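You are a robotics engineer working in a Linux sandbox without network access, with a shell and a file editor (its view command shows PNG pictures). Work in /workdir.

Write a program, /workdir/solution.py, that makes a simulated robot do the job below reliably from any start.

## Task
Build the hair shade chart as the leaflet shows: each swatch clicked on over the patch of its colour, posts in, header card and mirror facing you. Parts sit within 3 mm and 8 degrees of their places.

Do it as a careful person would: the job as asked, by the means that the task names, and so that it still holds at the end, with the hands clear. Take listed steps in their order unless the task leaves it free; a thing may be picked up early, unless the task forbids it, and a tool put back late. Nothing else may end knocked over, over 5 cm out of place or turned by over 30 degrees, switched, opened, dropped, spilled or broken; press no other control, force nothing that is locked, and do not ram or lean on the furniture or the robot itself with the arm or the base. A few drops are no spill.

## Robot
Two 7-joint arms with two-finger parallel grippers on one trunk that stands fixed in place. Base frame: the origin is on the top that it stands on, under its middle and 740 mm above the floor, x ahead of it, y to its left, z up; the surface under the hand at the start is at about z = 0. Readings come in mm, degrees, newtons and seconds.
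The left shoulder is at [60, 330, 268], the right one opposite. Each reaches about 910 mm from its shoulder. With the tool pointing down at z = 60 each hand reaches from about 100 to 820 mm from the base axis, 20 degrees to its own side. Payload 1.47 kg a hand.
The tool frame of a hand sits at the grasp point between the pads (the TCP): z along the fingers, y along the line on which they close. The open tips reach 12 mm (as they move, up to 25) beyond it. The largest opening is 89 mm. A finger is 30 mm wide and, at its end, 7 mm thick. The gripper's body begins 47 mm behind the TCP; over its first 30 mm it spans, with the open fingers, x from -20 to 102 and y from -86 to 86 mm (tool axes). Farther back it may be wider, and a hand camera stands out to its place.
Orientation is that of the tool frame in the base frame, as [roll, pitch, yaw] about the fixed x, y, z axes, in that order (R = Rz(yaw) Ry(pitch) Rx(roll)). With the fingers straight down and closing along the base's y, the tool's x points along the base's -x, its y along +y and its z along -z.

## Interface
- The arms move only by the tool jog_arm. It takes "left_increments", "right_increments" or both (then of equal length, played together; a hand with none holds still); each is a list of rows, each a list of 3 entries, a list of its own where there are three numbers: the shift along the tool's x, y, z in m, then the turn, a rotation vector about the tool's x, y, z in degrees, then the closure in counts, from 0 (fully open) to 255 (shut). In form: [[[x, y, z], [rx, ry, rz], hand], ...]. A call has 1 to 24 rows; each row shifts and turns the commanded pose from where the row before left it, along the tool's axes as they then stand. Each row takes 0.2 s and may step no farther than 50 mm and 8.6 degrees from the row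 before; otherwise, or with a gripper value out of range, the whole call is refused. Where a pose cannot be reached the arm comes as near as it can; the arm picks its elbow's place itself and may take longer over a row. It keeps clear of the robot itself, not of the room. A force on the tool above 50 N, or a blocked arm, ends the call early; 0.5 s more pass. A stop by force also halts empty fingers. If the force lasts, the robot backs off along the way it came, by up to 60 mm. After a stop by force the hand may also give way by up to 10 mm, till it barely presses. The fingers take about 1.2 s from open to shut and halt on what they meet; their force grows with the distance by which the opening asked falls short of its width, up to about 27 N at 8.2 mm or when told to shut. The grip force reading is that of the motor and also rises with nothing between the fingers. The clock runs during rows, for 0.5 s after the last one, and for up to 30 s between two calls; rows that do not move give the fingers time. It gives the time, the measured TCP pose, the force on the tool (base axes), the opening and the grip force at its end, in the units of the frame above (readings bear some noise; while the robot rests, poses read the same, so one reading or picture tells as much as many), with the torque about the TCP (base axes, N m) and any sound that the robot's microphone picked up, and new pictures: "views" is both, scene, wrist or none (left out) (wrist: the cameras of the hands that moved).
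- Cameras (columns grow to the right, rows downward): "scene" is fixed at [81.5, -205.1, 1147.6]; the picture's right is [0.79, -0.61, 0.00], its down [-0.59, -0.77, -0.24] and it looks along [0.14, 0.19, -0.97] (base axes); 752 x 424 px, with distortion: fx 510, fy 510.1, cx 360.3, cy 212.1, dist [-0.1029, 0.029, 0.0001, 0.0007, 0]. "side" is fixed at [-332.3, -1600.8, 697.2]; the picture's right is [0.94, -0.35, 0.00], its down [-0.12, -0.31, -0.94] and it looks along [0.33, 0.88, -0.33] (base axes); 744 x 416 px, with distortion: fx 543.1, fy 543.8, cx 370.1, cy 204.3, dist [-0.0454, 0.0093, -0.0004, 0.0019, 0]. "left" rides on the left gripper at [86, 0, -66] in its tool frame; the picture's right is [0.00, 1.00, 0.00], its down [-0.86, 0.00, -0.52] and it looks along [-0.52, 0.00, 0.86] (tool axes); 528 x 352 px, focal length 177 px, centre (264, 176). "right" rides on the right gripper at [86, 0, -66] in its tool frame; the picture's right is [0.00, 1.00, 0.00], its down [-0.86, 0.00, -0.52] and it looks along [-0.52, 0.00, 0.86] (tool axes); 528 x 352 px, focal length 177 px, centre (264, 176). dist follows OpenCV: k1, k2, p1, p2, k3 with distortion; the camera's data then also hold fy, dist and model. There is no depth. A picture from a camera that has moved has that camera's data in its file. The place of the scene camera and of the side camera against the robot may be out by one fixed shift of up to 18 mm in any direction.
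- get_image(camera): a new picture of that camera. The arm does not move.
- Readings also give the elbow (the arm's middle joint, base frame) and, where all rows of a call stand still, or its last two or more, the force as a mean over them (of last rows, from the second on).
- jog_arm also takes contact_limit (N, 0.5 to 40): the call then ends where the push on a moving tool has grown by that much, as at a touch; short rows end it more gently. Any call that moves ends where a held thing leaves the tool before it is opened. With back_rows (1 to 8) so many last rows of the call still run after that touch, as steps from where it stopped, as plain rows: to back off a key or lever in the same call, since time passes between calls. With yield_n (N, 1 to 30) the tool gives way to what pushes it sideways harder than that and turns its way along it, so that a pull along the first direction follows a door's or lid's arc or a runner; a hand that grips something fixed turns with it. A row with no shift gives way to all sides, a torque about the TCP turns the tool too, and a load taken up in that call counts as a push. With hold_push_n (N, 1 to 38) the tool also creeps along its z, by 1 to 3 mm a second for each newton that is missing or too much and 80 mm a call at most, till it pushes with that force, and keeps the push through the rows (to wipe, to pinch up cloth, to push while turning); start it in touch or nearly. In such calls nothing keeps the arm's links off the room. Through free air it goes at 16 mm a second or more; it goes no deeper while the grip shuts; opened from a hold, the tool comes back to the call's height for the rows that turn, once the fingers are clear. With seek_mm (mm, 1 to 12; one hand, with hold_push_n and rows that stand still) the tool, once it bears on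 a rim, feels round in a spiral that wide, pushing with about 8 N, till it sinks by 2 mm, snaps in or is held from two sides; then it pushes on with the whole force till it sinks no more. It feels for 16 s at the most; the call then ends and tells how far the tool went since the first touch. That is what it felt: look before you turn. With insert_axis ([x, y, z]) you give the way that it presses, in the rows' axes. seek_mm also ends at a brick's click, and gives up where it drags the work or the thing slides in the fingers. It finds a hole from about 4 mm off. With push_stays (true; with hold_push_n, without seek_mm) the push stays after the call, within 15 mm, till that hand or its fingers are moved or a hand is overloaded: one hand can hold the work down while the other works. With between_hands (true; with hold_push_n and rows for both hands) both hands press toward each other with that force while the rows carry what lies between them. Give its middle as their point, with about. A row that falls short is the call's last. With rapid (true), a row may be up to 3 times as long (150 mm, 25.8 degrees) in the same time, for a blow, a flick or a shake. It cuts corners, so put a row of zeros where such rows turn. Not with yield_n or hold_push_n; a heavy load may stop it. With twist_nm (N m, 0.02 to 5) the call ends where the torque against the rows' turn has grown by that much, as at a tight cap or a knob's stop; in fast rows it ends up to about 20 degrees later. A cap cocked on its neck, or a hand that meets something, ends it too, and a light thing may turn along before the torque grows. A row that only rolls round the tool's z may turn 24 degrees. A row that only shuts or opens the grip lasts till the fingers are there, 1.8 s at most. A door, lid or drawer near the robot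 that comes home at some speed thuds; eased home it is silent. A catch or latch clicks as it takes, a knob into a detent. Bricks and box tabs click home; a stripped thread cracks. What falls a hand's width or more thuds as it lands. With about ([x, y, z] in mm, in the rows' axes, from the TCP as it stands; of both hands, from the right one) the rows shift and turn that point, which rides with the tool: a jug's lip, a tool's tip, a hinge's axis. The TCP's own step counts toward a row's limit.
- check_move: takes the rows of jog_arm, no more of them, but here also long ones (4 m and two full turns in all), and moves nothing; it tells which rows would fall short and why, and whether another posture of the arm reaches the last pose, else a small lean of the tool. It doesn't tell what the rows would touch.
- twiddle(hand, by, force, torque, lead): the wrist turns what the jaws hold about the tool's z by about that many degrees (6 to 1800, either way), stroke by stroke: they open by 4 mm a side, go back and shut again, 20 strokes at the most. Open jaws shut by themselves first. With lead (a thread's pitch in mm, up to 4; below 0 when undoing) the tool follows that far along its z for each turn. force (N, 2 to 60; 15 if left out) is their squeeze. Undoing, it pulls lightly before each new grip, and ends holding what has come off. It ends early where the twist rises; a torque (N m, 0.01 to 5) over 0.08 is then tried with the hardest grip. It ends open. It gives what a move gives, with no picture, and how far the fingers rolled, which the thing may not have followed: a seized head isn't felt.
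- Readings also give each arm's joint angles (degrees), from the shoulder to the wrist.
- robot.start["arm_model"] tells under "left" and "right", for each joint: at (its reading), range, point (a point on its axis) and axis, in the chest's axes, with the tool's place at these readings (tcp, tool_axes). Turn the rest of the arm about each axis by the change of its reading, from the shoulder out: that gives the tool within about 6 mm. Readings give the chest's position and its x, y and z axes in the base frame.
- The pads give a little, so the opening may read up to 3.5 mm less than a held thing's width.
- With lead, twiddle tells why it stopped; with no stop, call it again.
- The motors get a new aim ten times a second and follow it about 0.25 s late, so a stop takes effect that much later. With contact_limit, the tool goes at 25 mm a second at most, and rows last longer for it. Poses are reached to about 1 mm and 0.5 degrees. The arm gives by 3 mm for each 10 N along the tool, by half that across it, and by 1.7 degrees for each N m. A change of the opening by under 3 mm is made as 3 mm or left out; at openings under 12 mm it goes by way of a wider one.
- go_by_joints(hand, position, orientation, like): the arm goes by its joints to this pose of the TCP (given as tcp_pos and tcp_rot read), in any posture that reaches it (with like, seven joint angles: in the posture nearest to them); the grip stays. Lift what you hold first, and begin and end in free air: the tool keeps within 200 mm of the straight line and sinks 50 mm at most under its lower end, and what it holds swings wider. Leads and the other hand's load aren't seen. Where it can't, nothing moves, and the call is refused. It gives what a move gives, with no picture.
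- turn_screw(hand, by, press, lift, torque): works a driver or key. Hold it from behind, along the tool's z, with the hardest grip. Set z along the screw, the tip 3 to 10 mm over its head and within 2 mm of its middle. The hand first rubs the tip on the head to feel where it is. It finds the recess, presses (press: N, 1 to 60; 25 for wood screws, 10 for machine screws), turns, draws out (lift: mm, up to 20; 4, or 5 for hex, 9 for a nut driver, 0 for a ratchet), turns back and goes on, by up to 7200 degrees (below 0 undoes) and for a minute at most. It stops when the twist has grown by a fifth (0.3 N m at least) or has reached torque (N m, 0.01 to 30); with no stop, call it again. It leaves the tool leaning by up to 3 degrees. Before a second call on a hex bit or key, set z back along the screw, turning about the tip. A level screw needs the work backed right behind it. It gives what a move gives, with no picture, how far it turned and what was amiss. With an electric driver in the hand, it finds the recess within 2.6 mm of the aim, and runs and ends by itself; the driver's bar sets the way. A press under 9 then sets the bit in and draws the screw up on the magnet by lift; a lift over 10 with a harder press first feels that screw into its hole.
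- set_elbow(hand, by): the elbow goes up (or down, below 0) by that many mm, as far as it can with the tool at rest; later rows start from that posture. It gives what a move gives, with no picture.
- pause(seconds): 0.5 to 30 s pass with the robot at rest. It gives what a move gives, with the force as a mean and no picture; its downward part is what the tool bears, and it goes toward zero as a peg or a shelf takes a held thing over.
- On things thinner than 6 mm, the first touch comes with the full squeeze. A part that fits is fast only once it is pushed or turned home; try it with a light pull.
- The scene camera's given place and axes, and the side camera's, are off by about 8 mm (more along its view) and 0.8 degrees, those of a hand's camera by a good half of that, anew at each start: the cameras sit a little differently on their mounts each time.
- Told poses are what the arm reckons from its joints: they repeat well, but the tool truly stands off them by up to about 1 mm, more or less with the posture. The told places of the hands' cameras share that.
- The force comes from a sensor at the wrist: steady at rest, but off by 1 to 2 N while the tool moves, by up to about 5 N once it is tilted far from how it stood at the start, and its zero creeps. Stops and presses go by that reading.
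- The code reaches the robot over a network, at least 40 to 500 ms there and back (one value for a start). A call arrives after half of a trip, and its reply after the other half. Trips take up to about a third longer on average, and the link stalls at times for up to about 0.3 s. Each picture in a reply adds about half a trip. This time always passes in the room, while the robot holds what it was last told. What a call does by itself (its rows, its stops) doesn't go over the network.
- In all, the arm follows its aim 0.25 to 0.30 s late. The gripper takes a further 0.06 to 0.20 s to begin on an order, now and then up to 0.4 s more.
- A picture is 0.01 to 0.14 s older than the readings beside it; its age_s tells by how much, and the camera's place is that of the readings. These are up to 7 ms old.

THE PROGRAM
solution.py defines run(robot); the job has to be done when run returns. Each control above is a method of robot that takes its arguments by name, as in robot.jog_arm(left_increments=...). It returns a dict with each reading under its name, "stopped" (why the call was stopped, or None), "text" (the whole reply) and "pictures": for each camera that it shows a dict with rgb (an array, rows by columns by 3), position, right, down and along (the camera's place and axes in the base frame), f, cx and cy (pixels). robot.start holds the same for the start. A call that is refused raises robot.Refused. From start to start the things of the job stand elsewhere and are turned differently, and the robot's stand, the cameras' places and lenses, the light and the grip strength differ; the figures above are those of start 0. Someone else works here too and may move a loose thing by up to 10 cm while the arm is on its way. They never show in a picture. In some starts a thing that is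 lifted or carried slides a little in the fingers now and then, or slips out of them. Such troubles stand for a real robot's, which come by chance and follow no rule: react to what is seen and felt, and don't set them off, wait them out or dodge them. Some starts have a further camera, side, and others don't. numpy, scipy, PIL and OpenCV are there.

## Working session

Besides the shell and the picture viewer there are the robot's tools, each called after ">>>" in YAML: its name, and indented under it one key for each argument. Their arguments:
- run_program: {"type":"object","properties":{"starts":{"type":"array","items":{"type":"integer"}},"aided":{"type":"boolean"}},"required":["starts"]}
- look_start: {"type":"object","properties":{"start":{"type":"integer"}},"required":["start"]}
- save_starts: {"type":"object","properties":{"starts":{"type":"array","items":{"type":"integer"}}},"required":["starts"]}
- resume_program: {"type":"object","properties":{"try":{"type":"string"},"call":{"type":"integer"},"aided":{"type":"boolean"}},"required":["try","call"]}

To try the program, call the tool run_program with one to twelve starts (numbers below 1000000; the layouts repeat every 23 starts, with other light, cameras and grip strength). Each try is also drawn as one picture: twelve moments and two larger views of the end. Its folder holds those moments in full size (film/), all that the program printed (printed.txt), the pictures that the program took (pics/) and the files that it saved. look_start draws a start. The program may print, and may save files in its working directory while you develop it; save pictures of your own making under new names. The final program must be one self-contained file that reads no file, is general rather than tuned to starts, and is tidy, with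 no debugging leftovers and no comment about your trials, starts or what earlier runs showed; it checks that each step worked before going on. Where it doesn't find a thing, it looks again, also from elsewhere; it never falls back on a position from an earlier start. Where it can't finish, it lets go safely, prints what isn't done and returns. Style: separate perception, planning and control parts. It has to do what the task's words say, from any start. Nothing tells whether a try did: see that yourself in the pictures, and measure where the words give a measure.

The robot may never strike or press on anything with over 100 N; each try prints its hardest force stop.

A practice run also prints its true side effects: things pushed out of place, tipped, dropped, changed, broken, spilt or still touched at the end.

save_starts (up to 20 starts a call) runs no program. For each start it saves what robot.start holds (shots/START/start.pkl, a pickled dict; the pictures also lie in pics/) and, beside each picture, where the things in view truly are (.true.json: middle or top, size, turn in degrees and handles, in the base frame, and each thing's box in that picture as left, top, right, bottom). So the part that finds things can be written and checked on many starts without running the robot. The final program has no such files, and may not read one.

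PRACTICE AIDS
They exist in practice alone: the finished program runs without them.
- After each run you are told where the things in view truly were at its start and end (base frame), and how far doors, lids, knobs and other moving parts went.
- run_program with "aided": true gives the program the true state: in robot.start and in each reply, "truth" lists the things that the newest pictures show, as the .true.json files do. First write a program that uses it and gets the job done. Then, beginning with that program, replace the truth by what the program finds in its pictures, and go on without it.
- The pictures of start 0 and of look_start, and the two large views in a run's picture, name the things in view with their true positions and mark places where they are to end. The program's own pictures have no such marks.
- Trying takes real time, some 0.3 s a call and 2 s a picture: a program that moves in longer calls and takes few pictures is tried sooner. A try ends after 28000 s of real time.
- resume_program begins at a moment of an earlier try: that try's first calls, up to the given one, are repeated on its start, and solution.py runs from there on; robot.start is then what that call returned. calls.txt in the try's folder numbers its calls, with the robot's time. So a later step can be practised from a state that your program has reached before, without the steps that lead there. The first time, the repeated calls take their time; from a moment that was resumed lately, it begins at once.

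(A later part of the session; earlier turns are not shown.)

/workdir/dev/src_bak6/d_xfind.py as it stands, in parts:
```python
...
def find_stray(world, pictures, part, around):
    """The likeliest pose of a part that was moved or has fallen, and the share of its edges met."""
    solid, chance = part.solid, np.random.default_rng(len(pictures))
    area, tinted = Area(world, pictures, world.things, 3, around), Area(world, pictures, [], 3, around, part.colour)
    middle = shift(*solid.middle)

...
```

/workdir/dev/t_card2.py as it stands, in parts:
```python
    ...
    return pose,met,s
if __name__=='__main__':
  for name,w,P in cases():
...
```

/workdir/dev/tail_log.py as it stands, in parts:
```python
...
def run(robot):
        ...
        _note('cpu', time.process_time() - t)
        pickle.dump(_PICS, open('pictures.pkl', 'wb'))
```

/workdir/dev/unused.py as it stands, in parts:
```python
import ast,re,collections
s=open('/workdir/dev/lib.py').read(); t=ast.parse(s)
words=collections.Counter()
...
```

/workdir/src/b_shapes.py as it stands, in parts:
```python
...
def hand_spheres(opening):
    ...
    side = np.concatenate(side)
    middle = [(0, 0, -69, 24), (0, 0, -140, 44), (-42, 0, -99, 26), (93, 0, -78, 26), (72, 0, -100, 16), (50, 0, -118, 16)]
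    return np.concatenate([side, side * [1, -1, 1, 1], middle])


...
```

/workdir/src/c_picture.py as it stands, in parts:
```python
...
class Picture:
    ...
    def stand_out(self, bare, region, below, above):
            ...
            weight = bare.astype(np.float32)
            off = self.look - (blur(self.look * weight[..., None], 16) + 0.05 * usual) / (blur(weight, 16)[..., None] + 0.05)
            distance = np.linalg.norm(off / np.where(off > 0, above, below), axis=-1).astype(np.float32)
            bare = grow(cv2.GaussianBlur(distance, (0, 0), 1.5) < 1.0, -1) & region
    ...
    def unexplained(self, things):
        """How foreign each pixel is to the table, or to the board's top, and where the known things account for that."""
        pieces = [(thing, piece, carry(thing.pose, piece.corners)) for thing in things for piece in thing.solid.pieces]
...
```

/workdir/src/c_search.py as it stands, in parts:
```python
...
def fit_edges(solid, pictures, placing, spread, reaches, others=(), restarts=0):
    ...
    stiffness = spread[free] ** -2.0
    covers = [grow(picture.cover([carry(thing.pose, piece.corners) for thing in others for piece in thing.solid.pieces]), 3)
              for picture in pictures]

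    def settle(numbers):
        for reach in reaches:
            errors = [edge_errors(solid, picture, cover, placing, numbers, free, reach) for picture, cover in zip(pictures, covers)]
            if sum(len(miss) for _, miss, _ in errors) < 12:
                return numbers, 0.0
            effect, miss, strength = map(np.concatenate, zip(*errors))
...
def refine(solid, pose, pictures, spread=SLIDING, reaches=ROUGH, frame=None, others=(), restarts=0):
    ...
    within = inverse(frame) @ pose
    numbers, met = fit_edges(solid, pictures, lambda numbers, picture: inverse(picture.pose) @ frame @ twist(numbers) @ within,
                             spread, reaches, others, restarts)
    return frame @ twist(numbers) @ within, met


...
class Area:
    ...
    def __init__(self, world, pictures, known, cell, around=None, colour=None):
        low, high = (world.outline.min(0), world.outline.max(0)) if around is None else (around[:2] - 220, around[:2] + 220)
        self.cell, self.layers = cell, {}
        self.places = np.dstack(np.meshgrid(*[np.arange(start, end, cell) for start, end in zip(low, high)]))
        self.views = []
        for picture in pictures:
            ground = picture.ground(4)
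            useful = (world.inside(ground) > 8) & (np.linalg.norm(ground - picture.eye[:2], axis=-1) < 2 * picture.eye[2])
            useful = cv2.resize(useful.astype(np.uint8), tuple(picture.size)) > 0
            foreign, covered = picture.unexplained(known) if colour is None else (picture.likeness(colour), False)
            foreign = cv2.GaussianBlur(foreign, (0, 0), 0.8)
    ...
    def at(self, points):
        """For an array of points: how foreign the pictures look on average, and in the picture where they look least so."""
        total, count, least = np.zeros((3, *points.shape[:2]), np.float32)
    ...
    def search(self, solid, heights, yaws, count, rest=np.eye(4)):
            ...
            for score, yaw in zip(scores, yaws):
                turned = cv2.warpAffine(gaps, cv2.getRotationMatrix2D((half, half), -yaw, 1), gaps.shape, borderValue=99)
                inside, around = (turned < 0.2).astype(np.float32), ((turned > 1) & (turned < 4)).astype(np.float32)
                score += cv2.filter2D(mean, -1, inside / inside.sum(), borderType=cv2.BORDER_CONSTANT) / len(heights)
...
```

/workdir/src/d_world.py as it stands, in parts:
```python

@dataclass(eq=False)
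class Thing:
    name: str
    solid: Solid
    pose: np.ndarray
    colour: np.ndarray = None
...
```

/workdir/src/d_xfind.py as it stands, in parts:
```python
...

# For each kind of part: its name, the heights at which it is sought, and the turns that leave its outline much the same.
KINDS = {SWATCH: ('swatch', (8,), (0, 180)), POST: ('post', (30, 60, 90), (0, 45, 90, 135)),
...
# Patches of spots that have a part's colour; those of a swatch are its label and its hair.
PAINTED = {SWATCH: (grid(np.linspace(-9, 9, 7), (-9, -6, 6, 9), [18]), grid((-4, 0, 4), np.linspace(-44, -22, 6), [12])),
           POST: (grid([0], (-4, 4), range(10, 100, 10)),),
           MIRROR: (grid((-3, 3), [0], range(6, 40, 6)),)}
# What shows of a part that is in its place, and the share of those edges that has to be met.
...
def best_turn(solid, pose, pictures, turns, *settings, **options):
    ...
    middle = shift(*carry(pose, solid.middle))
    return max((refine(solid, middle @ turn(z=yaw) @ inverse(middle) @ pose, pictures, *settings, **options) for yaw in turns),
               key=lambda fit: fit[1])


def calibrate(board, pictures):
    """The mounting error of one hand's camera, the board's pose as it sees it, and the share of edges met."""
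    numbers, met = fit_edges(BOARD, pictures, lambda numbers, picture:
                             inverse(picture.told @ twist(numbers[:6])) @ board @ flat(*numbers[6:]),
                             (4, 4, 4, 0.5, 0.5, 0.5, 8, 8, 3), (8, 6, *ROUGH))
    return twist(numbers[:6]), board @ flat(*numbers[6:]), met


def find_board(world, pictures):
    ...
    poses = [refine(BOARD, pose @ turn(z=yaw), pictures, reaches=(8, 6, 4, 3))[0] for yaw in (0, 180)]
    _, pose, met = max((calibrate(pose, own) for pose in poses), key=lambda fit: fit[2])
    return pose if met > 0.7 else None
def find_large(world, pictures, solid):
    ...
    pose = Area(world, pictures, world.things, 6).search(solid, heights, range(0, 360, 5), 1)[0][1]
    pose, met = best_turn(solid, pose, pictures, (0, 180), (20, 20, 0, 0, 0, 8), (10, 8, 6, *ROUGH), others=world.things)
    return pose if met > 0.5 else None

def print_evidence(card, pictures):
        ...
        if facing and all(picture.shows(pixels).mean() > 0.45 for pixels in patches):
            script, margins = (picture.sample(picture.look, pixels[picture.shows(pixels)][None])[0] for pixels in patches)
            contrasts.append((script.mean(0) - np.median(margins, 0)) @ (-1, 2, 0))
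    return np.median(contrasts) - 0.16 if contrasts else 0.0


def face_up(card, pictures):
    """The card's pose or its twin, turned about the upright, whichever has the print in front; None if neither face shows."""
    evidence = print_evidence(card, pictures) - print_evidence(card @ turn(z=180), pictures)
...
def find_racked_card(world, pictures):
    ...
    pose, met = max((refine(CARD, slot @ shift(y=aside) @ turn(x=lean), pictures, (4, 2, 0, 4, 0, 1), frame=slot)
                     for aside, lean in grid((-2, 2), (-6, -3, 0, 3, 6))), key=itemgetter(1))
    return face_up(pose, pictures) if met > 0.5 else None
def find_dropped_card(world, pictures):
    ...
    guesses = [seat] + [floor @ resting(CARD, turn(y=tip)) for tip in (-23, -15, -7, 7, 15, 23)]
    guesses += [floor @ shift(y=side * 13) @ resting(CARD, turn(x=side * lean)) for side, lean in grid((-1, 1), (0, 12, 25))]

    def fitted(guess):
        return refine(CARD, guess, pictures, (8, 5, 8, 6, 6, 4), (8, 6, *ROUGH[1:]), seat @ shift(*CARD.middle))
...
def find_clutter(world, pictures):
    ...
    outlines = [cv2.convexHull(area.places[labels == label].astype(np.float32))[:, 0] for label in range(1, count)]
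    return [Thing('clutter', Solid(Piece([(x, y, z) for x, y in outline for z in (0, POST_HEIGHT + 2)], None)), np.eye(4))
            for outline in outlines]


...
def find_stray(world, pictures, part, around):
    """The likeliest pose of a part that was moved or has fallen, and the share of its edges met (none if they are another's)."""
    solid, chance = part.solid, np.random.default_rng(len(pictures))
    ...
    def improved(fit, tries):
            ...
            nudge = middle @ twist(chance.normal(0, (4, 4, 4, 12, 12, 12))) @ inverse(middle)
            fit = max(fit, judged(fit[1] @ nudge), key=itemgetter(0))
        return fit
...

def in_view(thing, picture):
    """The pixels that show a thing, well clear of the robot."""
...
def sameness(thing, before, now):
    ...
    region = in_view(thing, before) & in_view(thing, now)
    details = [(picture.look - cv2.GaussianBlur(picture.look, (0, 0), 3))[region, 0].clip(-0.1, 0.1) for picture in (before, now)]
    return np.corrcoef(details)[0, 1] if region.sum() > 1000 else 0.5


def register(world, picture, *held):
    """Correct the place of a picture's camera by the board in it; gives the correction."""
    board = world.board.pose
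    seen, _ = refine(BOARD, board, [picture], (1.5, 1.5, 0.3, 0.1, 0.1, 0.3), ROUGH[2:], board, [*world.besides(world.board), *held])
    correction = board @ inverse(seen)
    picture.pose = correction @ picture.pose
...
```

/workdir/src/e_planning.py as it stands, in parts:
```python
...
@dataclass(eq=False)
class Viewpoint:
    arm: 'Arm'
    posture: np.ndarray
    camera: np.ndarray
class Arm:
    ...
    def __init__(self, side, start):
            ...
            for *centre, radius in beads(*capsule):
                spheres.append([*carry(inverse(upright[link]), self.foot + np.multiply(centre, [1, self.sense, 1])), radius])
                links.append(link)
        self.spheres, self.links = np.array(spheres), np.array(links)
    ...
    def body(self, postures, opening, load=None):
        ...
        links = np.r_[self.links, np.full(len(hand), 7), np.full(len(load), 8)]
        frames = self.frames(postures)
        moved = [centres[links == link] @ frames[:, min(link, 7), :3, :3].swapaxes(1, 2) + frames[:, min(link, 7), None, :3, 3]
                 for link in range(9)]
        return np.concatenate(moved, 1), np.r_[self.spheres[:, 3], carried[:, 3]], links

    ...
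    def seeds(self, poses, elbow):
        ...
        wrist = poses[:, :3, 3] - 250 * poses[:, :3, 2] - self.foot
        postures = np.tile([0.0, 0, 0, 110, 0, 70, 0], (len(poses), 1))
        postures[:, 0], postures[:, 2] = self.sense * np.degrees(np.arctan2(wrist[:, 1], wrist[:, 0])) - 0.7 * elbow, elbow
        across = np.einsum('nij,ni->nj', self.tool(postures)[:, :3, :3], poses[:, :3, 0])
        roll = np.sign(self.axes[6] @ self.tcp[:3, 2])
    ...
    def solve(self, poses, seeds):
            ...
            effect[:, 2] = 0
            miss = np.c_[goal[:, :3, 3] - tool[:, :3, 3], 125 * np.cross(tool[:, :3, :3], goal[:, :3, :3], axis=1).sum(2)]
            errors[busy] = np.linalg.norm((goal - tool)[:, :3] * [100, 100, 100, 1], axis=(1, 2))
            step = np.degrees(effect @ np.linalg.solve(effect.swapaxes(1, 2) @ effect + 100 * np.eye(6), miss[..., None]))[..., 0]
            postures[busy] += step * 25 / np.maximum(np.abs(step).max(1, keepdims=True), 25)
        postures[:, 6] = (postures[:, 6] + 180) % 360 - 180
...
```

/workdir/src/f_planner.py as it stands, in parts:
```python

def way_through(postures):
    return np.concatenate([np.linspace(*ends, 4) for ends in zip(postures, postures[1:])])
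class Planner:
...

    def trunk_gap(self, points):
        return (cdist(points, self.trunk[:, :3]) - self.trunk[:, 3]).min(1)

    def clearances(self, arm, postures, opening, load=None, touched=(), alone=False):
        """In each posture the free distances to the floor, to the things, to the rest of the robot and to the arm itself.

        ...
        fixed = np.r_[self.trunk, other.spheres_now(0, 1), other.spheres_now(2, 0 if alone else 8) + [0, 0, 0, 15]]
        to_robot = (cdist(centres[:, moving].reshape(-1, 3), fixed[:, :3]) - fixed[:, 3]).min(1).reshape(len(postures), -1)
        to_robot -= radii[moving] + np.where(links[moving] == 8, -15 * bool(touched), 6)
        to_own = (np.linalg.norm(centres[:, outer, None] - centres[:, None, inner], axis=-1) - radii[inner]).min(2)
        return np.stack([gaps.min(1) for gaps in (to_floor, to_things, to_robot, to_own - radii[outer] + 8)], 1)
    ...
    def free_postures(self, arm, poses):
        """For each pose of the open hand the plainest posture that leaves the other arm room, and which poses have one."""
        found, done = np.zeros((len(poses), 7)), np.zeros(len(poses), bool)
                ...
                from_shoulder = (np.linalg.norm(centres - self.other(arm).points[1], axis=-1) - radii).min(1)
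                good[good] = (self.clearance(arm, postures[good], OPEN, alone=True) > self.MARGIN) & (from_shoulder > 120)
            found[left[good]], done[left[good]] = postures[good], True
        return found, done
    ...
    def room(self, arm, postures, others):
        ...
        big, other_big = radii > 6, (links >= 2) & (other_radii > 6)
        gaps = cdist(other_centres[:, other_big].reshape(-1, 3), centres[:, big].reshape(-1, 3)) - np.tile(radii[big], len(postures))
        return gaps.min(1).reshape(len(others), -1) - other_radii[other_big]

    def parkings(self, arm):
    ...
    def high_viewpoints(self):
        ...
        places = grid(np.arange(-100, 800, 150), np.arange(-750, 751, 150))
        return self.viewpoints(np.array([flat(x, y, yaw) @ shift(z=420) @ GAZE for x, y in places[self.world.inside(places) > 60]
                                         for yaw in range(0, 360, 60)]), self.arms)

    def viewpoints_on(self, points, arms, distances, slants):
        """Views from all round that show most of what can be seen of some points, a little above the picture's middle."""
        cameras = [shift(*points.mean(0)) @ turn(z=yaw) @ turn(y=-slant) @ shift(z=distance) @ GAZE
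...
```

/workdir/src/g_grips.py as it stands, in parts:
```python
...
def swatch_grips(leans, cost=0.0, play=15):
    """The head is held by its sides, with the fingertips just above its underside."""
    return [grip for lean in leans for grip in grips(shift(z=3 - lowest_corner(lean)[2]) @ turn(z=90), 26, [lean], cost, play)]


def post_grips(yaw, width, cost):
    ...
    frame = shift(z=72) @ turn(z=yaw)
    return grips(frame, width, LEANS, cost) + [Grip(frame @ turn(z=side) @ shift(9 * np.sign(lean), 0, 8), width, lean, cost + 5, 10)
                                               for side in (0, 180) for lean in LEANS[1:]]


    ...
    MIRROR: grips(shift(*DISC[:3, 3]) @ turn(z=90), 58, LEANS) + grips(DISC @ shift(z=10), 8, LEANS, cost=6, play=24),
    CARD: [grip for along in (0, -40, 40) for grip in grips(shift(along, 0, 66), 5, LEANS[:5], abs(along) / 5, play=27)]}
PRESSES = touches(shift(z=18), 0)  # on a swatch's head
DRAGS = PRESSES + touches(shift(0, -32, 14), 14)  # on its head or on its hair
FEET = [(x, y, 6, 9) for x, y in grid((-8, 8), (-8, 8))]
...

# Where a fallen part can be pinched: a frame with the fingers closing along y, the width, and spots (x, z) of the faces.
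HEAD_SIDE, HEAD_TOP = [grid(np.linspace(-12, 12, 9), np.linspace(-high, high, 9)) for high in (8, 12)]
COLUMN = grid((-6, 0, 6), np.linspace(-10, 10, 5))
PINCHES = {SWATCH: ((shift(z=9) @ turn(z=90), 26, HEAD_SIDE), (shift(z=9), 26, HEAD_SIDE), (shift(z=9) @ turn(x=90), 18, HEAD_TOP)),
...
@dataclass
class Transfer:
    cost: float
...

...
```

```bash
cd /workdir; grep -c "DEV DROP" runs/046_*/log.txt | tr '\n' ' '; grep -h cpu runs/046_*/log.txt | tr '\n' ' '; ls -la runs/046_start138; cat > dev/t_replay.py <<'EOF'
"""replay recorded tapes (forced-slip harness) on the current dev/lib.py; the calls must be the same"""
import sys,pickle,os,time,numpy as np
class Diverged(BaseException): pass
def flat(v):
    if isinstance(v,dict): return [x for k in sorted(v) for x in flat(v[k])]
    if isinstance(v,(list,tuple)): return [x for y in v for x in flat(y)]
    return [v]
class Player:
    class Refused(Exception): pass
    def __init__(s,path): s.start,s.tape=pickle.load(open(path,'rb')); s.n=0
    def __getattr__(s,name):
        def call(**k):
            if s.n>=len(s.tape): raise Diverged('beyond the end')
            want,args,reply=s.tape[s.n]; a,b=flat(k),flat(args)
            if want!=name or sorted(k)!=sorted(args) or len(a)!=len(b) or any(x!=y if isinstance(x,str) else abs(x-y)>2e-3 and abs(abs(x-y)-360)>2e-3 for x,y in zip(a,b)):
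                raise Diverged(f'call {s.n}: {name} {str(k)[:200]} instead of {want} {str(args)[:200]}')
            s.n+=1
            if isinstance(reply,str): raise s.Refused(reply)
            return reply
        return call
def one(run):
    os.makedirs(f'/tmp/replay/{run}',exist_ok=True); os.chdir(f'/tmp/replay/{run}')
    code=''.join(open('/workdir/dev/'+f).read() for f in ('lib.py','tail_log.py','tail_slip.py')).replace("pickle.dump(_PICS, open('pictures.pkl', 'wb'))","pass")
    import types; m=types.ModuleType('sol'); sys.modules['sol']=m; exec(compile(code,'sol','exec'),m.__dict__); m.cv2.setNumThreads(1)
    robot=Player(f'/workdir/runs/{run}/tape.pkl'); t=time.time()
    try: m.run(robot); out='same' if robot.n==len(robot.tape) else 'ENDED EARLY'
    except Diverged as e: out=f'DIVERGED {e}'
    return f'{run} {robot.n}/{len(robot.tape)} {out} {time.time()-t:.0f}s'
if __name__=='__main__':
    from multiprocessing import Pool
    with Pool(2,maxtasksperchild=1) as pool:
        for r in pool.imap(one,sys.argv[1:]): print(r,flush=True)
EOF
dev/build.sh; OMP_NUM_THREADS=1 OPENBLAS_NUM_THREADS=1 timeout 560 python3 dev/t_replay.py 046_start139 046_start144
```

```text
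runs/046_start138/log.txt:4 runs/046_start139/log.txt:3 runs/046_start140/log.txt:2 runs/046_start141/log.txt:4 runs/046_start142/log.txt:4 runs/046_start143/log.txt:4 runs/046_start144/log.txt:4 runs/046_start145/log.txt:5 runs/046_start146/log.txt:4 runs/046_start158/log.txt:5 runs/046_start159/log.txt:5 runs/046_start160/log.txt:3 cpu 310.31654874099996 cpu 183.355428628 cpu 181.648795315 cpu 307.90089067499997 cpu 160.424449493 cpu 272.167898119 cpu 191.10599459 cpu 222.386896078 cpu 208.146895752 cpu 227.323630514 cpu 405.267977508 cpu 155.229427076 total 265904
drwxr-xr-x   4 agent agent      4096 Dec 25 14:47 .
drwxr-xr-x 225 agent agent     12288 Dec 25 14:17 ..
-rw-r--r--   1 agent agent     17205 Jan  1  1970 calls.txt
drwxr-xr-x   2 agent agent      4096 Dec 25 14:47 film
-rw-r--r--   1 agent agent   1291176 Jan  1  1970 film.png
-rw-r--r--   1 agent agent     83154 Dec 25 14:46 log.txt
drwxr-xr-x   2 agent agent     20480 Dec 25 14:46 pics
-rw-r--r--   1 agent agent 135296832 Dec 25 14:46 pictures.pkl
-rw-r--r--   1 agent agent        20 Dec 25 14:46 printed.txt
-rw-r--r--   1 agent agent    125028 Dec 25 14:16 solution.py
-rw-r--r--   1 agent agent 135385632 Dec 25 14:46 tape.pkl
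-rw-r--r--   1 agent agent      9212 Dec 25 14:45 worlds.pkl
The chart is built.
046_start139 537/537 same 163s
The chart is built.
046_start144 529/529 same 176s
```

```bash
cd /workdir; cat > /tmp/e.py <<'EOF'
import sys; sys.path.insert(0,'/workdir/dev')
from ed import *
# ---------------- shapes
sub('b_shapes.py', """    middle = [(0, 0, -69, 24), (0, 0, -140, 44), (-42, 0, -99, 26), (93, 0, -78, 26), (72, 0, -100, 16), (50, 0, -118, 16)]
    return np.concatenate([side, side * [1, -1, 1, 1], middle])
""", """    palm = [(0, 0, -69, 24), (0, 0, -140, 44), (-42, 0, -99, 26)]
    camera = [(93, 0, -78, 26), (72, 0, -100, 16), (50, 0, -118, 16)]
    return np.concatenate([side, side * [1, -1, 1, 1], palm, camera])
""")
# ---------------- picture
sub('c_picture.py', """            off = self.look - (blur(self.look * weight[..., None], 16) + 0.05 * usual) / (blur(weight, 16)[..., None] + 0.05)
""", """            surface = (blur(self.look * weight[..., None], 16) + 0.05 * usual) / (blur(weight, 16)[..., None] + 0.05)
            off = self.look - surface
""")
sub('c_picture.py', '''"""How foreign each pixel is to the table, or to the board's top, and where the known things account for that."""''',
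    '''"""How foreign each pixel is to the table or to the board's top, and where known things account for that."""''')
# ---------------- search
sub('c_search.py', """    covers = [grow(picture.cover([carry(thing.pose, piece.corners) for thing in others for piece in thing.solid.pieces]), 3)
              for picture in pictures]
""", """    in_front = [carry(thing.pose, piece.corners) for thing in others for piece in thing.solid.pieces]
    covers = [grow(picture.cover(in_front), 3) for picture in pictures]
""")
sub('c_search.py', """            errors = [edge_errors(solid, picture, cover, placing, numbers, free, reach) for picture, cover in zip(pictures, covers)]
""", """            errors = [edge_errors(solid, picture, cover, placing, numbers, free, reach)
                      for picture, cover in zip(pictures, covers)]
""")
sub('c_search.py', "key=lambda fit: fit[1])", "key=itemgetter(1))")
sub('c_search.py', """    numbers, met = fit_edges(solid, pictures, lambda numbers, picture: inverse(picture.pose) @ frame @ twist(numbers) @ within,
                             spread, reaches, others, restarts)
    return frame @ twist(numbers) @ within, met
""", """
    def placing(numbers, picture):
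        return inverse(picture.pose) @ frame @ twist(numbers) @ within

    found, met = fit_edges(solid, pictures, placing, spread, reaches, others, restarts)
    return frame @ twist(found) @ within, met
""")
sub('c_search.py', """        low, high = (world.outline.min(0), world.outline.max(0)) if around is None else (around[:2] - 220, around[:2] + 220)
        self.cell, self.layers = cell, {}
        self.places = np.dstack(np.meshgrid(*[np.arange(start, end, cell) for start, end in zip(low, high)]))
        self.views = []
""", """        outline = world.outline if around is None else around[:2] + [[-220], [220]]
        self.cell, self.layers, self.views = cell, {}, []
        self.places = np.dstack(np.meshgrid(*[np.arange(values.min(), values.max(), cell) for values in outline.T]))
""")
sub('c_search.py', """            useful = (world.inside(ground) > 8) & (np.linalg.norm(ground - picture.eye[:2], axis=-1) < 2 * picture.eye[2])
            useful = cv2.resize(useful.astype(np.uint8), tuple(picture.size)) > 0
""", """            steep = np.linalg.norm(ground - picture.eye[:2], axis=-1) < 2 * picture.eye[2]
            useful = cv2.resize((steep & (world.inside(ground) > 8)).astype(np.uint8), tuple(picture.size)) > 0
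""")
sub('c_search.py', '''"""For an array of points: how foreign the pictures look on average, and in the picture where they look least so."""''',
    '''"""How foreign the pictures look at an array of points: on average, and at the least."""''')
sub('c_search.py', """                turned = cv2.warpAffine(gaps, cv2.getRotationMatrix2D((half, half), -yaw, 1), gaps.shape, borderValue=99)
""", """                spin = cv2.getRotationMatrix2D((half, half), -yaw, 1)
                turned = cv2.warpAffine(gaps, spin, gaps.shape, borderValue=99)
""")
# ---------------- world
sub('d_world.py', """class Thing:
    name: str
""", """class Thing:
    \"\"\"Something on the table, with what is known of it.\"\"\"
    name: str
""")
sub('d_world.py', """

@dataclass(eq=False)
class Thing:""", """

# ---- what is known -----------------------------------------------------------

@dataclass(eq=False)
class Thing:""")
# ---------------- finders
sub('d_xfind.py', "# For each kind of part: its name, the heights at which it is sought, and the turns that leave its outline much the same.",
    "# For each kind of part: its name, the heights at which it is sought, and the turns that leave its outline much alike.")
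sub('d_xfind.py', """PAINTED = {SWATCH: (grid(np.linspace(-9, 9, 7), (-9, -6, 6, 9), [18]), grid((-4, 0, 4), np.linspace(-44, -22, 6), [12])),
""", """PAINTED = {SWATCH: (grid(np.linspace(-9, 9, 7), (-9, -6, 6, 9), [18]),
                    grid((-4, 0, 4), np.linspace(-44, -22, 6), [12])),
""")
sub('d_xfind.py', """    return max((refine(solid, middle @ turn(z=yaw) @ inverse(middle) @ pose, pictures, *settings, **options) for yaw in turns),
               key=lambda fit: fit[1])
""", """    guesses = [middle @ turn(z=yaw) @ inverse(middle) @ pose for yaw in turns]
    return max((refine(solid, guess, pictures, *settings, **options) for guess in guesses), key=itemgetter(1))
""")
sub('d_xfind.py', """    numbers, met = fit_edges(BOARD, pictures, lambda numbers, picture:
                             inverse(picture.told @ twist(numbers[:6])) @ board @ flat(*numbers[6:]),
                             (4, 4, 4, 0.5, 0.5, 0.5, 8, 8, 3), (8, 6, *ROUGH))
    return twist(numbers[:6]), board @ flat(*numbers[6:]), met
""", """    def placing(numbers, picture):
        return inverse(picture.told @ twist(numbers[:6])) @ board @ flat(*numbers[6:])

    found, met = fit_edges(BOARD, pictures, placing, (4, 4, 4, 0.5, 0.5, 0.5, 8, 8, 3), (8, 6, *ROUGH))
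    return twist(found[:6]), board @ flat(*found[6:]), met
""")
sub('d_xfind.py', "key=lambda fit: fit[2])", "key=itemgetter(2))")
sub('d_xfind.py', """    pose, met = best_turn(solid, pose, pictures, (0, 180), (20, 20, 0, 0, 0, 8), (10, 8, 6, *ROUGH), others=world.things)
""", """    spread, reaches = (20, 20, 0, 0, 0, 8), (10, 8, 6, *ROUGH)
    pose, met = best_turn(solid, pose, pictures, (0, 180), spread, reaches, others=world.things)
""")
sub('d_xfind.py', """            script, margins = (picture.sample(picture.look, pixels[picture.shows(pixels)][None])[0] for pixels in patches)
""", """            script, margins = (picture.sample(picture.look, pixels[picture.shows(pixels)][None])[0]
                               for pixels in patches)
""")
sub('d_xfind.py', '''"""The card's pose or its twin, turned about the upright, whichever has the print in front; None if neither face shows."""''',
    '''"""The card's pose, turned round if need be so that the print is in front; None if neither face shows."""''')
s=open('src/d_xfind.py').read().replace('face_up(','print_in_front('); open('src/d_xfind.py','w').write(s)
sub('d_xfind.py', """    guesses += [floor @ shift(y=side * 13) @ resting(CARD, turn(x=side * lean)) for side, lean in grid((-1, 1), (0, 12, 25))]
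""", """    guesses += [floor @ shift(y=side * 13) @ resting(CARD, turn(x=side * lean))
                for side, lean in grid((-1, 1), (0, 12, 25))]
""")
sub('d_xfind.py', """    return [Thing('clutter', Solid(Piece([(x, y, z) for x, y in outline for z in (0, POST_HEIGHT + 2)], None)), np.eye(4))
            for outline in outlines]
""", """    boxes = [Piece([(x, y, z) for x, y in outline for z in (0, POST_HEIGHT + 2)], None) for outline in outlines]
    return [Thing('clutter', Solid(box), np.eye(4)) for box in boxes]
""")
sub('d_xfind.py', '''"""The likeliest pose of a part that was moved or has fallen, and the share of its edges met (none if they are another's)."""''',
    '''"""The likeliest pose of a part that was moved or has fallen, and the share of its edges met.

    Edges that are those of another thing count for nothing.
    """''')
sub('d_xfind.py', """    details = [(picture.look - cv2.GaussianBlur(picture.look, (0, 0), 3))[region, 0].clip(-0.1, 0.1) for picture in (before, now)]
""", """    details = [(picture.look - cv2.GaussianBlur(picture.look, (0, 0), 3))[region, 0].clip(-0.1, 0.1)
               for picture in (before, now)]
""")
sub('d_xfind.py', """    board = world.board.pose
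    seen, _ = refine(BOARD, board, [picture], (1.5, 1.5, 0.3, 0.1, 0.1, 0.3), ROUGH[2:], board, [*world.besides(world.board), *held])
""", """    board, others = world.board.pose, [*world.besides(world.board), *held]
    seen, _ = refine(BOARD, board, [picture], (1.5, 1.5, 0.3, 0.1, 0.1, 0.3), ROUGH[2:], board, others)
""")
sub('d_xfind.py', """def in_view(thing, picture):""", """# ---- checking the things ------------------------------------------------------

def in_view(thing, picture):""")
# ---------------- arm
sub('e_planning.py', """                spheres.append([*carry(inverse(upright[link]), self.foot + np.multiply(centre, [1, self.sense, 1])), radius])
""", """                place = self.foot + np.multiply(centre, [1, self.sense, 1])
                spheres.append([*carry(inverse(upright[link]), place), radius])
""")
sub('e_planning.py', """        frames = self.frames(postures)
        moved = [centres[links == link] @ frames[:, min(link, 7), :3, :3].swapaxes(1, 2) + frames[:, min(link, 7), None, :3, 3]
                 for link in range(9)]
""", """        frames = self.frames(postures)[:, [*range(8), 7]]
        moved = [centres[links == link] @ frames[:, link, :3, :3].swapaxes(1, 2) + frames[:, link, None, :3, 3]
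                 for link in range(9)]
""")
sub('e_planning.py', """        postures = np.tile([0.0, 0, 0, 110, 0, 70, 0], (len(poses), 1))
        postures[:, 0], postures[:, 2] = self.sense * np.degrees(np.arctan2(wrist[:, 1], wrist[:, 0])) - 0.7 * elbow, elbow
""", """        postures = np.tile([0.0, 0, elbow, 110, 0, 70, 0], (len(poses), 1))
        postures[:, 0] = self.sense * np.degrees(np.arctan2(wrist[:, 1], wrist[:, 0])) - 0.7 * elbow
""")
sub('e_planning.py', """            miss = np.c_[goal[:, :3, 3] - tool[:, :3, 3], 125 * np.cross(tool[:, :3, :3], goal[:, :3, :3], axis=1).sum(2)]
""", """            askew = np.cross(tool[:, :3, :3], goal[:, :3, :3], axis=1).sum(2)
            miss = np.c_[goal[:, :3, 3] - tool[:, :3, 3], 125 * askew]
""")
sub('e_planning.py', """            step = np.degrees(effect @ np.linalg.solve(effect.swapaxes(1, 2) @ effect + 100 * np.eye(6), miss[..., None]))[..., 0]
""", """            damped = effect.swapaxes(1, 2) @ effect + 100 * np.eye(6)
            step = np.degrees(effect @ np.linalg.solve(damped, miss[..., None]))[..., 0]
""")
sub('e_planning.py', """class Viewpoint:
""", """class Viewpoint:
    \"\"\"A posture of an arm, and the pose that it gives the hand's camera.\"\"\"
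""")
# ---------------- planner
sub('f_planner.py', '"""In each posture the free distances to the floor, to the things, to the rest of the robot and to the arm itself.',
    '"""In each posture the free distances to the floor, the things, the rest of the robot and the arm itself.')
sub('f_planner.py', """        to_robot = (cdist(centres[:, moving].reshape(-1, 3), fixed[:, :3]) - fixed[:, 3]).min(1).reshape(len(postures), -1)
        to_robot -= radii[moving] + np.where(links[moving] == 8, -15 * bool(touched), 6)
""", """        to_robot = sphere_gap(centres[:, moving], fixed)
        to_robot -= radii[moving] + np.where(links[moving] == 8, -15 * bool(touched), 6)
""")
sub('f_planner.py', """    def trunk_gap(self, points):
        return (cdist(points, self.trunk[:, :3]) - self.trunk[:, 3]).min(1)
""", """    def trunk_gap(self, points):
        return sphere_gap(points, self.trunk)
""")
sub('f_planner.py', """def way_through(postures):""", """def sphere_gap(points, spheres):
    \"\"\"The distance of an array of points from the nearest of some spheres (x, y, z, radius).\"\"\"
    return (cdist(points.reshape(-1, 3), spheres[:, :3]) - spheres[:, 3]).min(1).reshape(points.shape[:-1])


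def way_through(postures):""")
sub('f_planner.py', '''"""For each pose of the open hand the plainest posture that leaves the other arm room, and which poses have one."""''',
    '''"""For poses of the open hand: the plainest postures that leave the other arm room, and which have one."""''')
sub('f_planner.py', """                good[good] = (self.clearance(arm, postures[good], OPEN, alone=True) > self.MARGIN) & (from_shoulder > 120)
""", """                clear = self.clearance(arm, postures[good], OPEN, alone=True)
                good[good] = (clear > self.MARGIN) & (from_shoulder > 120)
""")
sub('f_planner.py', """        gaps = cdist(other_centres[:, other_big].reshape(-1, 3), centres[:, big].reshape(-1, 3)) - np.tile(radii[big], len(postures))
        return gaps.min(1).reshape(len(others), -1) - other_radii[other_big]
""", """        swept = np.c_[centres[:, big].reshape(-1, 3), np.tile(radii[big], len(postures))]
        return sphere_gap(other_centres[:, other_big], swept) - other_radii[other_big]
""")
sub('f_planner.py', """        return self.viewpoints(np.array([flat(x, y, yaw) @ shift(z=420) @ GAZE for x, y in places[self.world.inside(places) > 60]
                                         for yaw in range(0, 360, 60)]), self.arms)
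""", """        cameras = [flat(x, y, yaw) @ shift(z=420) @ GAZE
                   for x, y in places[self.world.inside(places) > 60] for yaw in range(0, 360, 60)]
        return self.viewpoints(np.array(cameras), self.arms)
""")
sub('f_planner.py', '''"""Views from all round that show most of what can be seen of some points, a little above the picture's middle."""''',
    '''"""Views from all round that show most of what can be seen of some points."""''')
# ---------------- grips
sub('g_grips.py', """    return [grip for lean in leans for grip in grips(shift(z=3 - lowest_corner(lean)[2]) @ turn(z=90), 26, [lean], cost, play)]
""", """    return [grip for lean in leans
            for grip in grips(shift(z=3 - lowest_corner(lean)[2]) @ turn(z=90), 26, [lean], cost, play)]
""")
sub('g_grips.py', """    return grips(frame, width, LEANS, cost) + [Grip(frame @ turn(z=side) @ shift(9 * np.sign(lean), 0, 8), width, lean, cost + 5, 10)
                                               for side in (0, 180) for lean in LEANS[1:]]
""", """    halves = [Grip(frame @ turn(z=side) @ shift(9 * np.sign(lean), 0, 8), width, lean, cost + 5, 10)
              for side in (0, 180) for lean in LEANS[1:]]
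    return grips(frame, width, LEANS, cost) + halves
""")
sub('g_grips.py', """    CARD: [grip for along in (0, -40, 40) for grip in grips(shift(along, 0, 66), 5, LEANS[:5], abs(along) / 5, play=27)]}
""", """    CARD: [grip for along in (0, -40, 40)
           for grip in grips(shift(along, 0, 66), 5, LEANS[:5], abs(along) / 5, play=27)]}
""")
sub('g_grips.py', "# Where a fallen part can be pinched: a frame with the fingers closing along y, the width, and spots (x, z) of the faces.",
    "# Where a fallen part can be pinched: a frame with the fingers closing along y, the width, and face spots (x, z).")
sub('g_grips.py', """PINCHES = {SWATCH: ((shift(z=9) @ turn(z=90), 26, HEAD_SIDE), (shift(z=9), 26, HEAD_SIDE), (shift(z=9) @ turn(x=90), 18, HEAD_TOP)),
""", """PINCHES = {SWATCH: ((shift(z=9) @ turn(z=90), 26, HEAD_SIDE), (shift(z=9), 26, HEAD_SIDE),
                    (shift(z=9) @ turn(x=90), 18, HEAD_TOP)),
""")
sub('g_grips.py', """class Transfer:
""", """class Transfer:
    \"\"\"How one hand takes a part to a pose.\"\"\"
""")
sub('g_grips.py', """    def find_reach(self, arm, grip, pose, opening):
""", """    def find_reach(self, arm, grip, pose, opening):
        \"\"\"The cheapest way for an arm to come down on the part in a pose and lift it; None if there is none.\"\"\"
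""")
sub('g_grips.py', """        options = [(grip.cost + 6 * self.failed.count((arm, grip)) + np.linalg.norm(start[:3, 3] - arm.foot) / 400, arm, grip)
                   for arm in self.planner.arms for grip in choices]
        best = None
        for cost, arm, grip in sorted(options, key=lambda option: option[0]):
""", """        away = {arm: np.linalg.norm(start[:3, 3] - arm.foot) for arm in self.planner.arms}
        options = [(grip.cost + 6 * self.failed.count((arm, grip)) + away[arm] / 400, arm, grip)
                   for arm in away for grip in choices]
        best = None
        for cost, arm, grip in sorted(options, key=itemgetter(0)):
""")
sub('g_grips.py', """        places = grid(*[np.arange(low, high, 30) for low, high in zip(self.world.outline.min(0), self.world.outline.max(0))])
        room = np.minimum(self.room_around(places), cdist(places, [arm.foot[:2] for arm in self.planner.arms]).min(1) - 150)
""", """        places = grid(*[np.arange(values.min(), values.max(), 30) for values in self.world.outline.T])
        from_feet = cdist(places, [arm.foot[:2] for arm in self.planner.arms]).min(1)
        room = np.minimum(self.room_around(places), from_feet - 150)
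""")
sub('g_grips.py', '''"""A much cheaper transfer than the best so far, to a stop from where the part is easy to take to its goals, or just to take."""''',
    '''"""The best transfer so far, or a much cheaper one to a stop from where the part is easy to take on."""''')
sub('g_grips.py', '''"""The grip with a lean that covers most of a face, with the hand clear at the start and at the end; else None."""
        options = [Grip(frame @ turn(y=lean) @ shift(aside, 0, back) @ turn(y=-lean), width, lean, (15 - play) / 2, play)
                   for aside, back in grid((0, -6, 6, -12, 12, -16, 16), np.arange(-2, 25, 1.5))]
''', '''"""The grip with a lean that covers most of a face and keeps the hand clear at both ends; else None."""
        frames = [frame @ turn(y=lean) @ shift(aside, 0, back) @ turn(y=-lean)
                  for aside, back in grid((0, -6, 6, -12, 12, -16, 16), np.arange(-2, 25, 1.5))]
        options = [Grip(moved, width, lean, (15 - play) / 2, play) for moved in frames]
''')
sub('g_grips.py', """        needed = hand[:, 3] + np.where(hand[:, 3] < 6, 2, 5)
        for index in np.argsort(-covered, kind='stable')[:np.count_nonzero(covered > 0.06)]:
            centres = carry(tools[index], hand[:, :3])
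            first, last = carry(start, centres), carry(end, centres)
            if ((np.minimum(first[:, 2], last[:, 2]) > needed).all() and (self.part.solid.gap(centres) > hand[:, 3] - 0.5).all()
                    and (np.minimum(self.world.gap(first, [self.part]), self.planner.trunk_gap(first) - 9) > needed).all()):
""", """        needed = hand[:, 3] + np.where(hand[:, 3] < 6, 2, 5)
        for index in np.argsort(-covered, kind='stable')[:np.count_nonzero(covered > 0.06)]:
            centres = carry(tools[index], hand[:, :3])
            first, last = carry(start, centres), carry(end, centres)
            if ((np.minimum(first[:, 2], last[:, 2]) > needed).all()
                    and (self.part.solid.gap(centres) > hand[:, 3] - 0.5).all()
                    and (self.world.gap(first, [self.part]) > needed).all()
                    and (self.planner.trunk_gap(first) > needed + 9).all()):
""")
sub('g_grips.py', """            for lean, play in grid((0, -15, 15, -25, 25, -33, 33, -45, 45, -56, 56), plays):
                last_lean = (first + lean - last + 180) % 360 - 180
                grip = abs(last_lean) < 86 and self.best_pinch(start, end, pinch @ turn(y=first), width, face, lean, play)
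""", """            upright = pinch @ turn(y=first)
            for lean, play in grid((0, -15, 15, -25, 25, -33, 33, -45, 45, -56, 56), plays):
                last_lean = (first + lean - last + 180) % 360 - 180
                grip = abs(last_lean) < 86 and self.best_pinch(start, end, upright, width, face, lean, play)
""")
# ---------------- control
sub('h_control.py', '''"""Go to a posture.  Where the robot refuses, go part of the way, and the rest by rows; turn back if they fall short."""''',
    '''"""Go to a posture.

        Where the robot refuses, go part of the way, and the rest by rows; turn back if these fall short.
        """''')
sub('h_control.py', """        arrived = arrived and not any('out of reach' in key for key in self.rig.reply) and apart(self.pose, poses[-1])[0] < 5
""", """        fell_short = any('out of reach' in key for key in self.rig.reply) or apart(self.pose, poses[-1])[0] >= 5
        arrived = arrived and not fell_short
""")
sub('h_control.py', '''"""Play rows while pushing straight down, then aim at where the hand has come to; gives the last upward force."""''',
    '''"""Play rows while pushing straight down, then aim at where the hand stands; gives the last upward force."""''')
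sub('h_control.py', """        pieces = [carry(other.pose, corners) for arm, other in self.hands.items() for corners in hand_pieces(arm.opening)]
""", """        pieces = [carry(other.pose, corners)
                  for arm, other in self.hands.items() for corners in hand_pieces(arm.opening)]
""")
# ---------------- lookout
sub('i_lookout.py', """            return (sights[view] * wanted * np.maximum(2 - seen, 0)).sum() - self.planner.travel(view.posture, view.arm.posture) / 20

        sights = {view: self.planner.in_sight(view, spots) & near(view.camera[:3, 3]) for view in self.planner.high_viewpoints()}
""", """            news = (sights[view] * wanted * np.maximum(2 - seen, 0)).sum()
            return news - self.planner.travel(view.posture, view.arm.posture) / 20

        sights = {view: self.planner.in_sight(view, spots) & near(view.camera[:3, 3])
                  for view in self.planner.high_viewpoints()}
""")
sub('i_lookout.py', '''"""Pictures of some points from directions that differ as much as they can; from their front, if they have one."""''',
    '''"""Pictures of some points from directions that differ as much as they can; from the front, if one is given."""''')
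sub('i_lookout.py', """        views = [view for view in views if front is None or unit(view.camera[:3, 3] - points.mean(0)) @ front > 0.35] or views
""", """        if front is not None:
            views = [view for view in views if unit(view.camera[:3, 3] - points.mean(0)) @ front > 0.35] or views
""")
sub('i_lookout.py', """        pictures = self.look_at(place * [1, 1, 0] + grid((-reach, 0, reach), (-reach, 0, reach), [10]), 3, distances=distances)
        for picture in pictures:
            register(self.world, picture)
        return pictures
""", """        spots = place * [1, 1, 0] + grid((-reach, 0, reach), (-reach, 0, reach), [10])
        return self.study(spots, distances=distances)
""")
sub('i_lookout.py', """    def look_around(self, place, reach, distances):
        \"\"\"Three pictures of the table around a place.\"\"\"
""", """    def study(self, points, **options):
        \"\"\"Three pictures of some points, registered to the board.\"\"\"
        pictures = self.look_at(points, 3, **options)
        for picture in pictures:
            register(self.world, picture)
        return pictures

    def look_around(self, place, reach, distances):
        \"\"\"Pictures of the table around a place.\"\"\"
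""")
sub('i_lookout.py', """        for slot, find in ((world.rack.pose @ CARD_SLOT, find_racked_card), (world.board.pose @ CARD_SEAT, find_dropped_card)):
            pictures = self.look_at(carry(slot, CARD.corners), 3, distances=(300, 380), slants=(35, 50), front=-slot[:3, 1])
            for picture in pictures:
                register(world, picture)
""", """        for slot, find in ((world.rack.pose @ CARD_SLOT, find_racked_card),
                           (world.board.pose @ CARD_SEAT, find_dropped_card)):
            pictures = self.study(carry(slot, CARD.corners), distances=(300, 380), slants=(35, 50), front=-slot[:3, 1])
""")
sub('i_lookout.py', """        pictures = self.look_at(np.concatenate([part.corners for part in parts]), 3, distances=(300, 380))
        for picture in pictures:
            register(self.world, picture)
""", """        pictures = self.study(np.concatenate([part.corners for part in parts]), distances=(300, 380))
""")
sub('i_lookout.py', """    def leaflet_moved(self):
""", """    def leaflet_moved(self):
        \"\"\"Whether the fixed camera no longer shows the leaflet where it was.\"\"\"
""")
sub('i_lookout.py', """    def locate_leaflet(self):
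""", """    def locate_leaflet(self):
        \"\"\"Find the leaflet again from on high.\"\"\"
""")
# ---------------- job
sub('j_job.py', """                self.bring_part(shift(z=max(0, transfer.goal[2, 3] + LIFTS[self.part.solid] - self.part.pose[2, 3])) @ self.part.pose)
""", """                rise = transfer.goal[2, 3] + LIFTS[self.part.solid] - self.part.pose[2, 3]
                self.bring_part(shift(z=max(0, rise)) @ self.part.pose)
""")
sub('j_job.py', """    def lift(self):
""", """    def lift(self):
        \"\"\"Shut the fingers, check that they have the part, and raise it.\"\"\"
""")
sub('j_job.py', """    def listen(self):
""", """    def listen(self):
        \"\"\"Note whether the part was heard to snap on, and not to pop off again since.\"\"\"
""")
sub('j_job.py', """    def carry_out(self, part, transfer, goals):
""", """    def carry_out(self, part, transfer, goals):
        \"\"\"Do one planned transfer: a press, a carry or a drag.\"\"\"
""")
sub('j_job.py', "key=lambda pair: pair[0])", "key=itemgetter(0))")
between('j_job.py', "def run(robot):", None, '''def list_undone(steps):
    """The names of the parts that are not in their places."""
    undone = [part.name for part, _ in steps if not part.fitted]
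    for solid, count in PART_COUNTS.items():
        unseen = count - sum(part.solid is solid for part, _ in steps)
        if unseen:
            undone.append(f'{KINDS[solid][0]} ({unseen} not found)')
    return undone


def run(robot):
    """Survey the table, build the chart in three stages, and say what is left undone."""
    world = World()
    rig = Rig(robot, world)
    lookout = Lookout(rig, world)
    fitter = Fitter(rig, world, lookout)
    try:
        steps = list_steps(world, lookout.survey())
        for stage in ((SWATCH,), (SWATCH, POST), (SWATCH, POST, CARD, MIRROR)):
            build(fitter, [(part, goals) for part, goals in steps if part.solid in stage])
    except Trouble as trouble:
        print(f'The chart is not built: {trouble}.')
        return
    undone = list_undone(steps)
    print(f'Not fitted: {", ".join(undone)}.' if undone else 'The chart is built.')
''')
EOF
python3 /tmp/e.py && dev/build.sh && awk 'length>120{print FILENAME":"FNR":"$0}' src/*.py; python3 dev/unused.py; grep -n "^# ----\|^# ====\|^# [A-Z][a-z]*$\|^# The job\|^class \|    # ----" solution.py
```

```text
unused def run
unused local search score
unused local search score
unused local search score
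no docstring: ['__init__', '__init__', '__init__', 'settle', '__init__', 'judged', '__init__', '__init__']
25:# =============================================================================
26:# Geometry
27:# =============================================================================
99:class Piece:
134:class Solid:
178:# =============================================================================
179:# Shapes
180:# =============================================================================
278:# =============================================================================
279:# Perception
280:# =============================================================================
309:class Picture:
430:# ---- fitting a solid's edges ------------------------------------------------
514:# ---- searching the table ----------------------------------------------------
516:class Area:
575:# ---- what is known -----------------------------------------------------------
578:class Thing:
605:class World:
676:# ---- finding the things ------------------------------------------------------
881:# ---- checking the things ------------------------------------------------------
922:# =============================================================================
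923:# Planning
924:# =============================================================================
936:class Viewpoint:
943:class Arm:
1057:class Planner:
1251:# ---- gripping and carrying parts --------------------------------------------
1253:class Grip:
1339:class Reach:
1346:class Transfer:
1356:class Errand:
1567:# =============================================================================
1568:# Control
1569:# =============================================================================
1572:class Trouble(Exception):
1576:class Hand:
1675:class Rig:
1726:class Lookout:
1962:class Fitter:
1972:    # ---- handling
2066:    # ---- sighting
2105:    # ---- fitting
2237:# =============================================================================
2238:# The job
2239:# =============================================================================
```

```bash
cd /workdir && dev/build.sh && wc -l solution.py && grep -n "^# ---\|^# ===" solution.py && python3 -m py_compile solution.py && ls runs | tail -15
```

```text
2301 solution.py
25:# =============================================================================
27:# =============================================================================
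178:# =============================================================================
180:# =============================================================================
278:# =============================================================================
280:# =============================================================================
430:# ---- fitting a solid's edges ------------------------------------------------
514:# ---- searching the table ----------------------------------------------------
575:# ---- what is known -----------------------------------------------------------
676:# ---- finding the things ------------------------------------------------------
881:# ---- checking the things ------------------------------------------------------
922:# =============================================================================
924:# =============================================================================
1251:# ---- gripping and carrying parts --------------------------------------------
1567:# =============================================================================
1569:# =============================================================================
2237:# =============================================================================
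2239:# =============================================================================
045_start106
045_start107
045_start109
046_start138
046_start139
046_start140
046_start141
046_start142
046_start143
046_start144
046_start145
046_start146
046_start158
046_start159
046_start160
```

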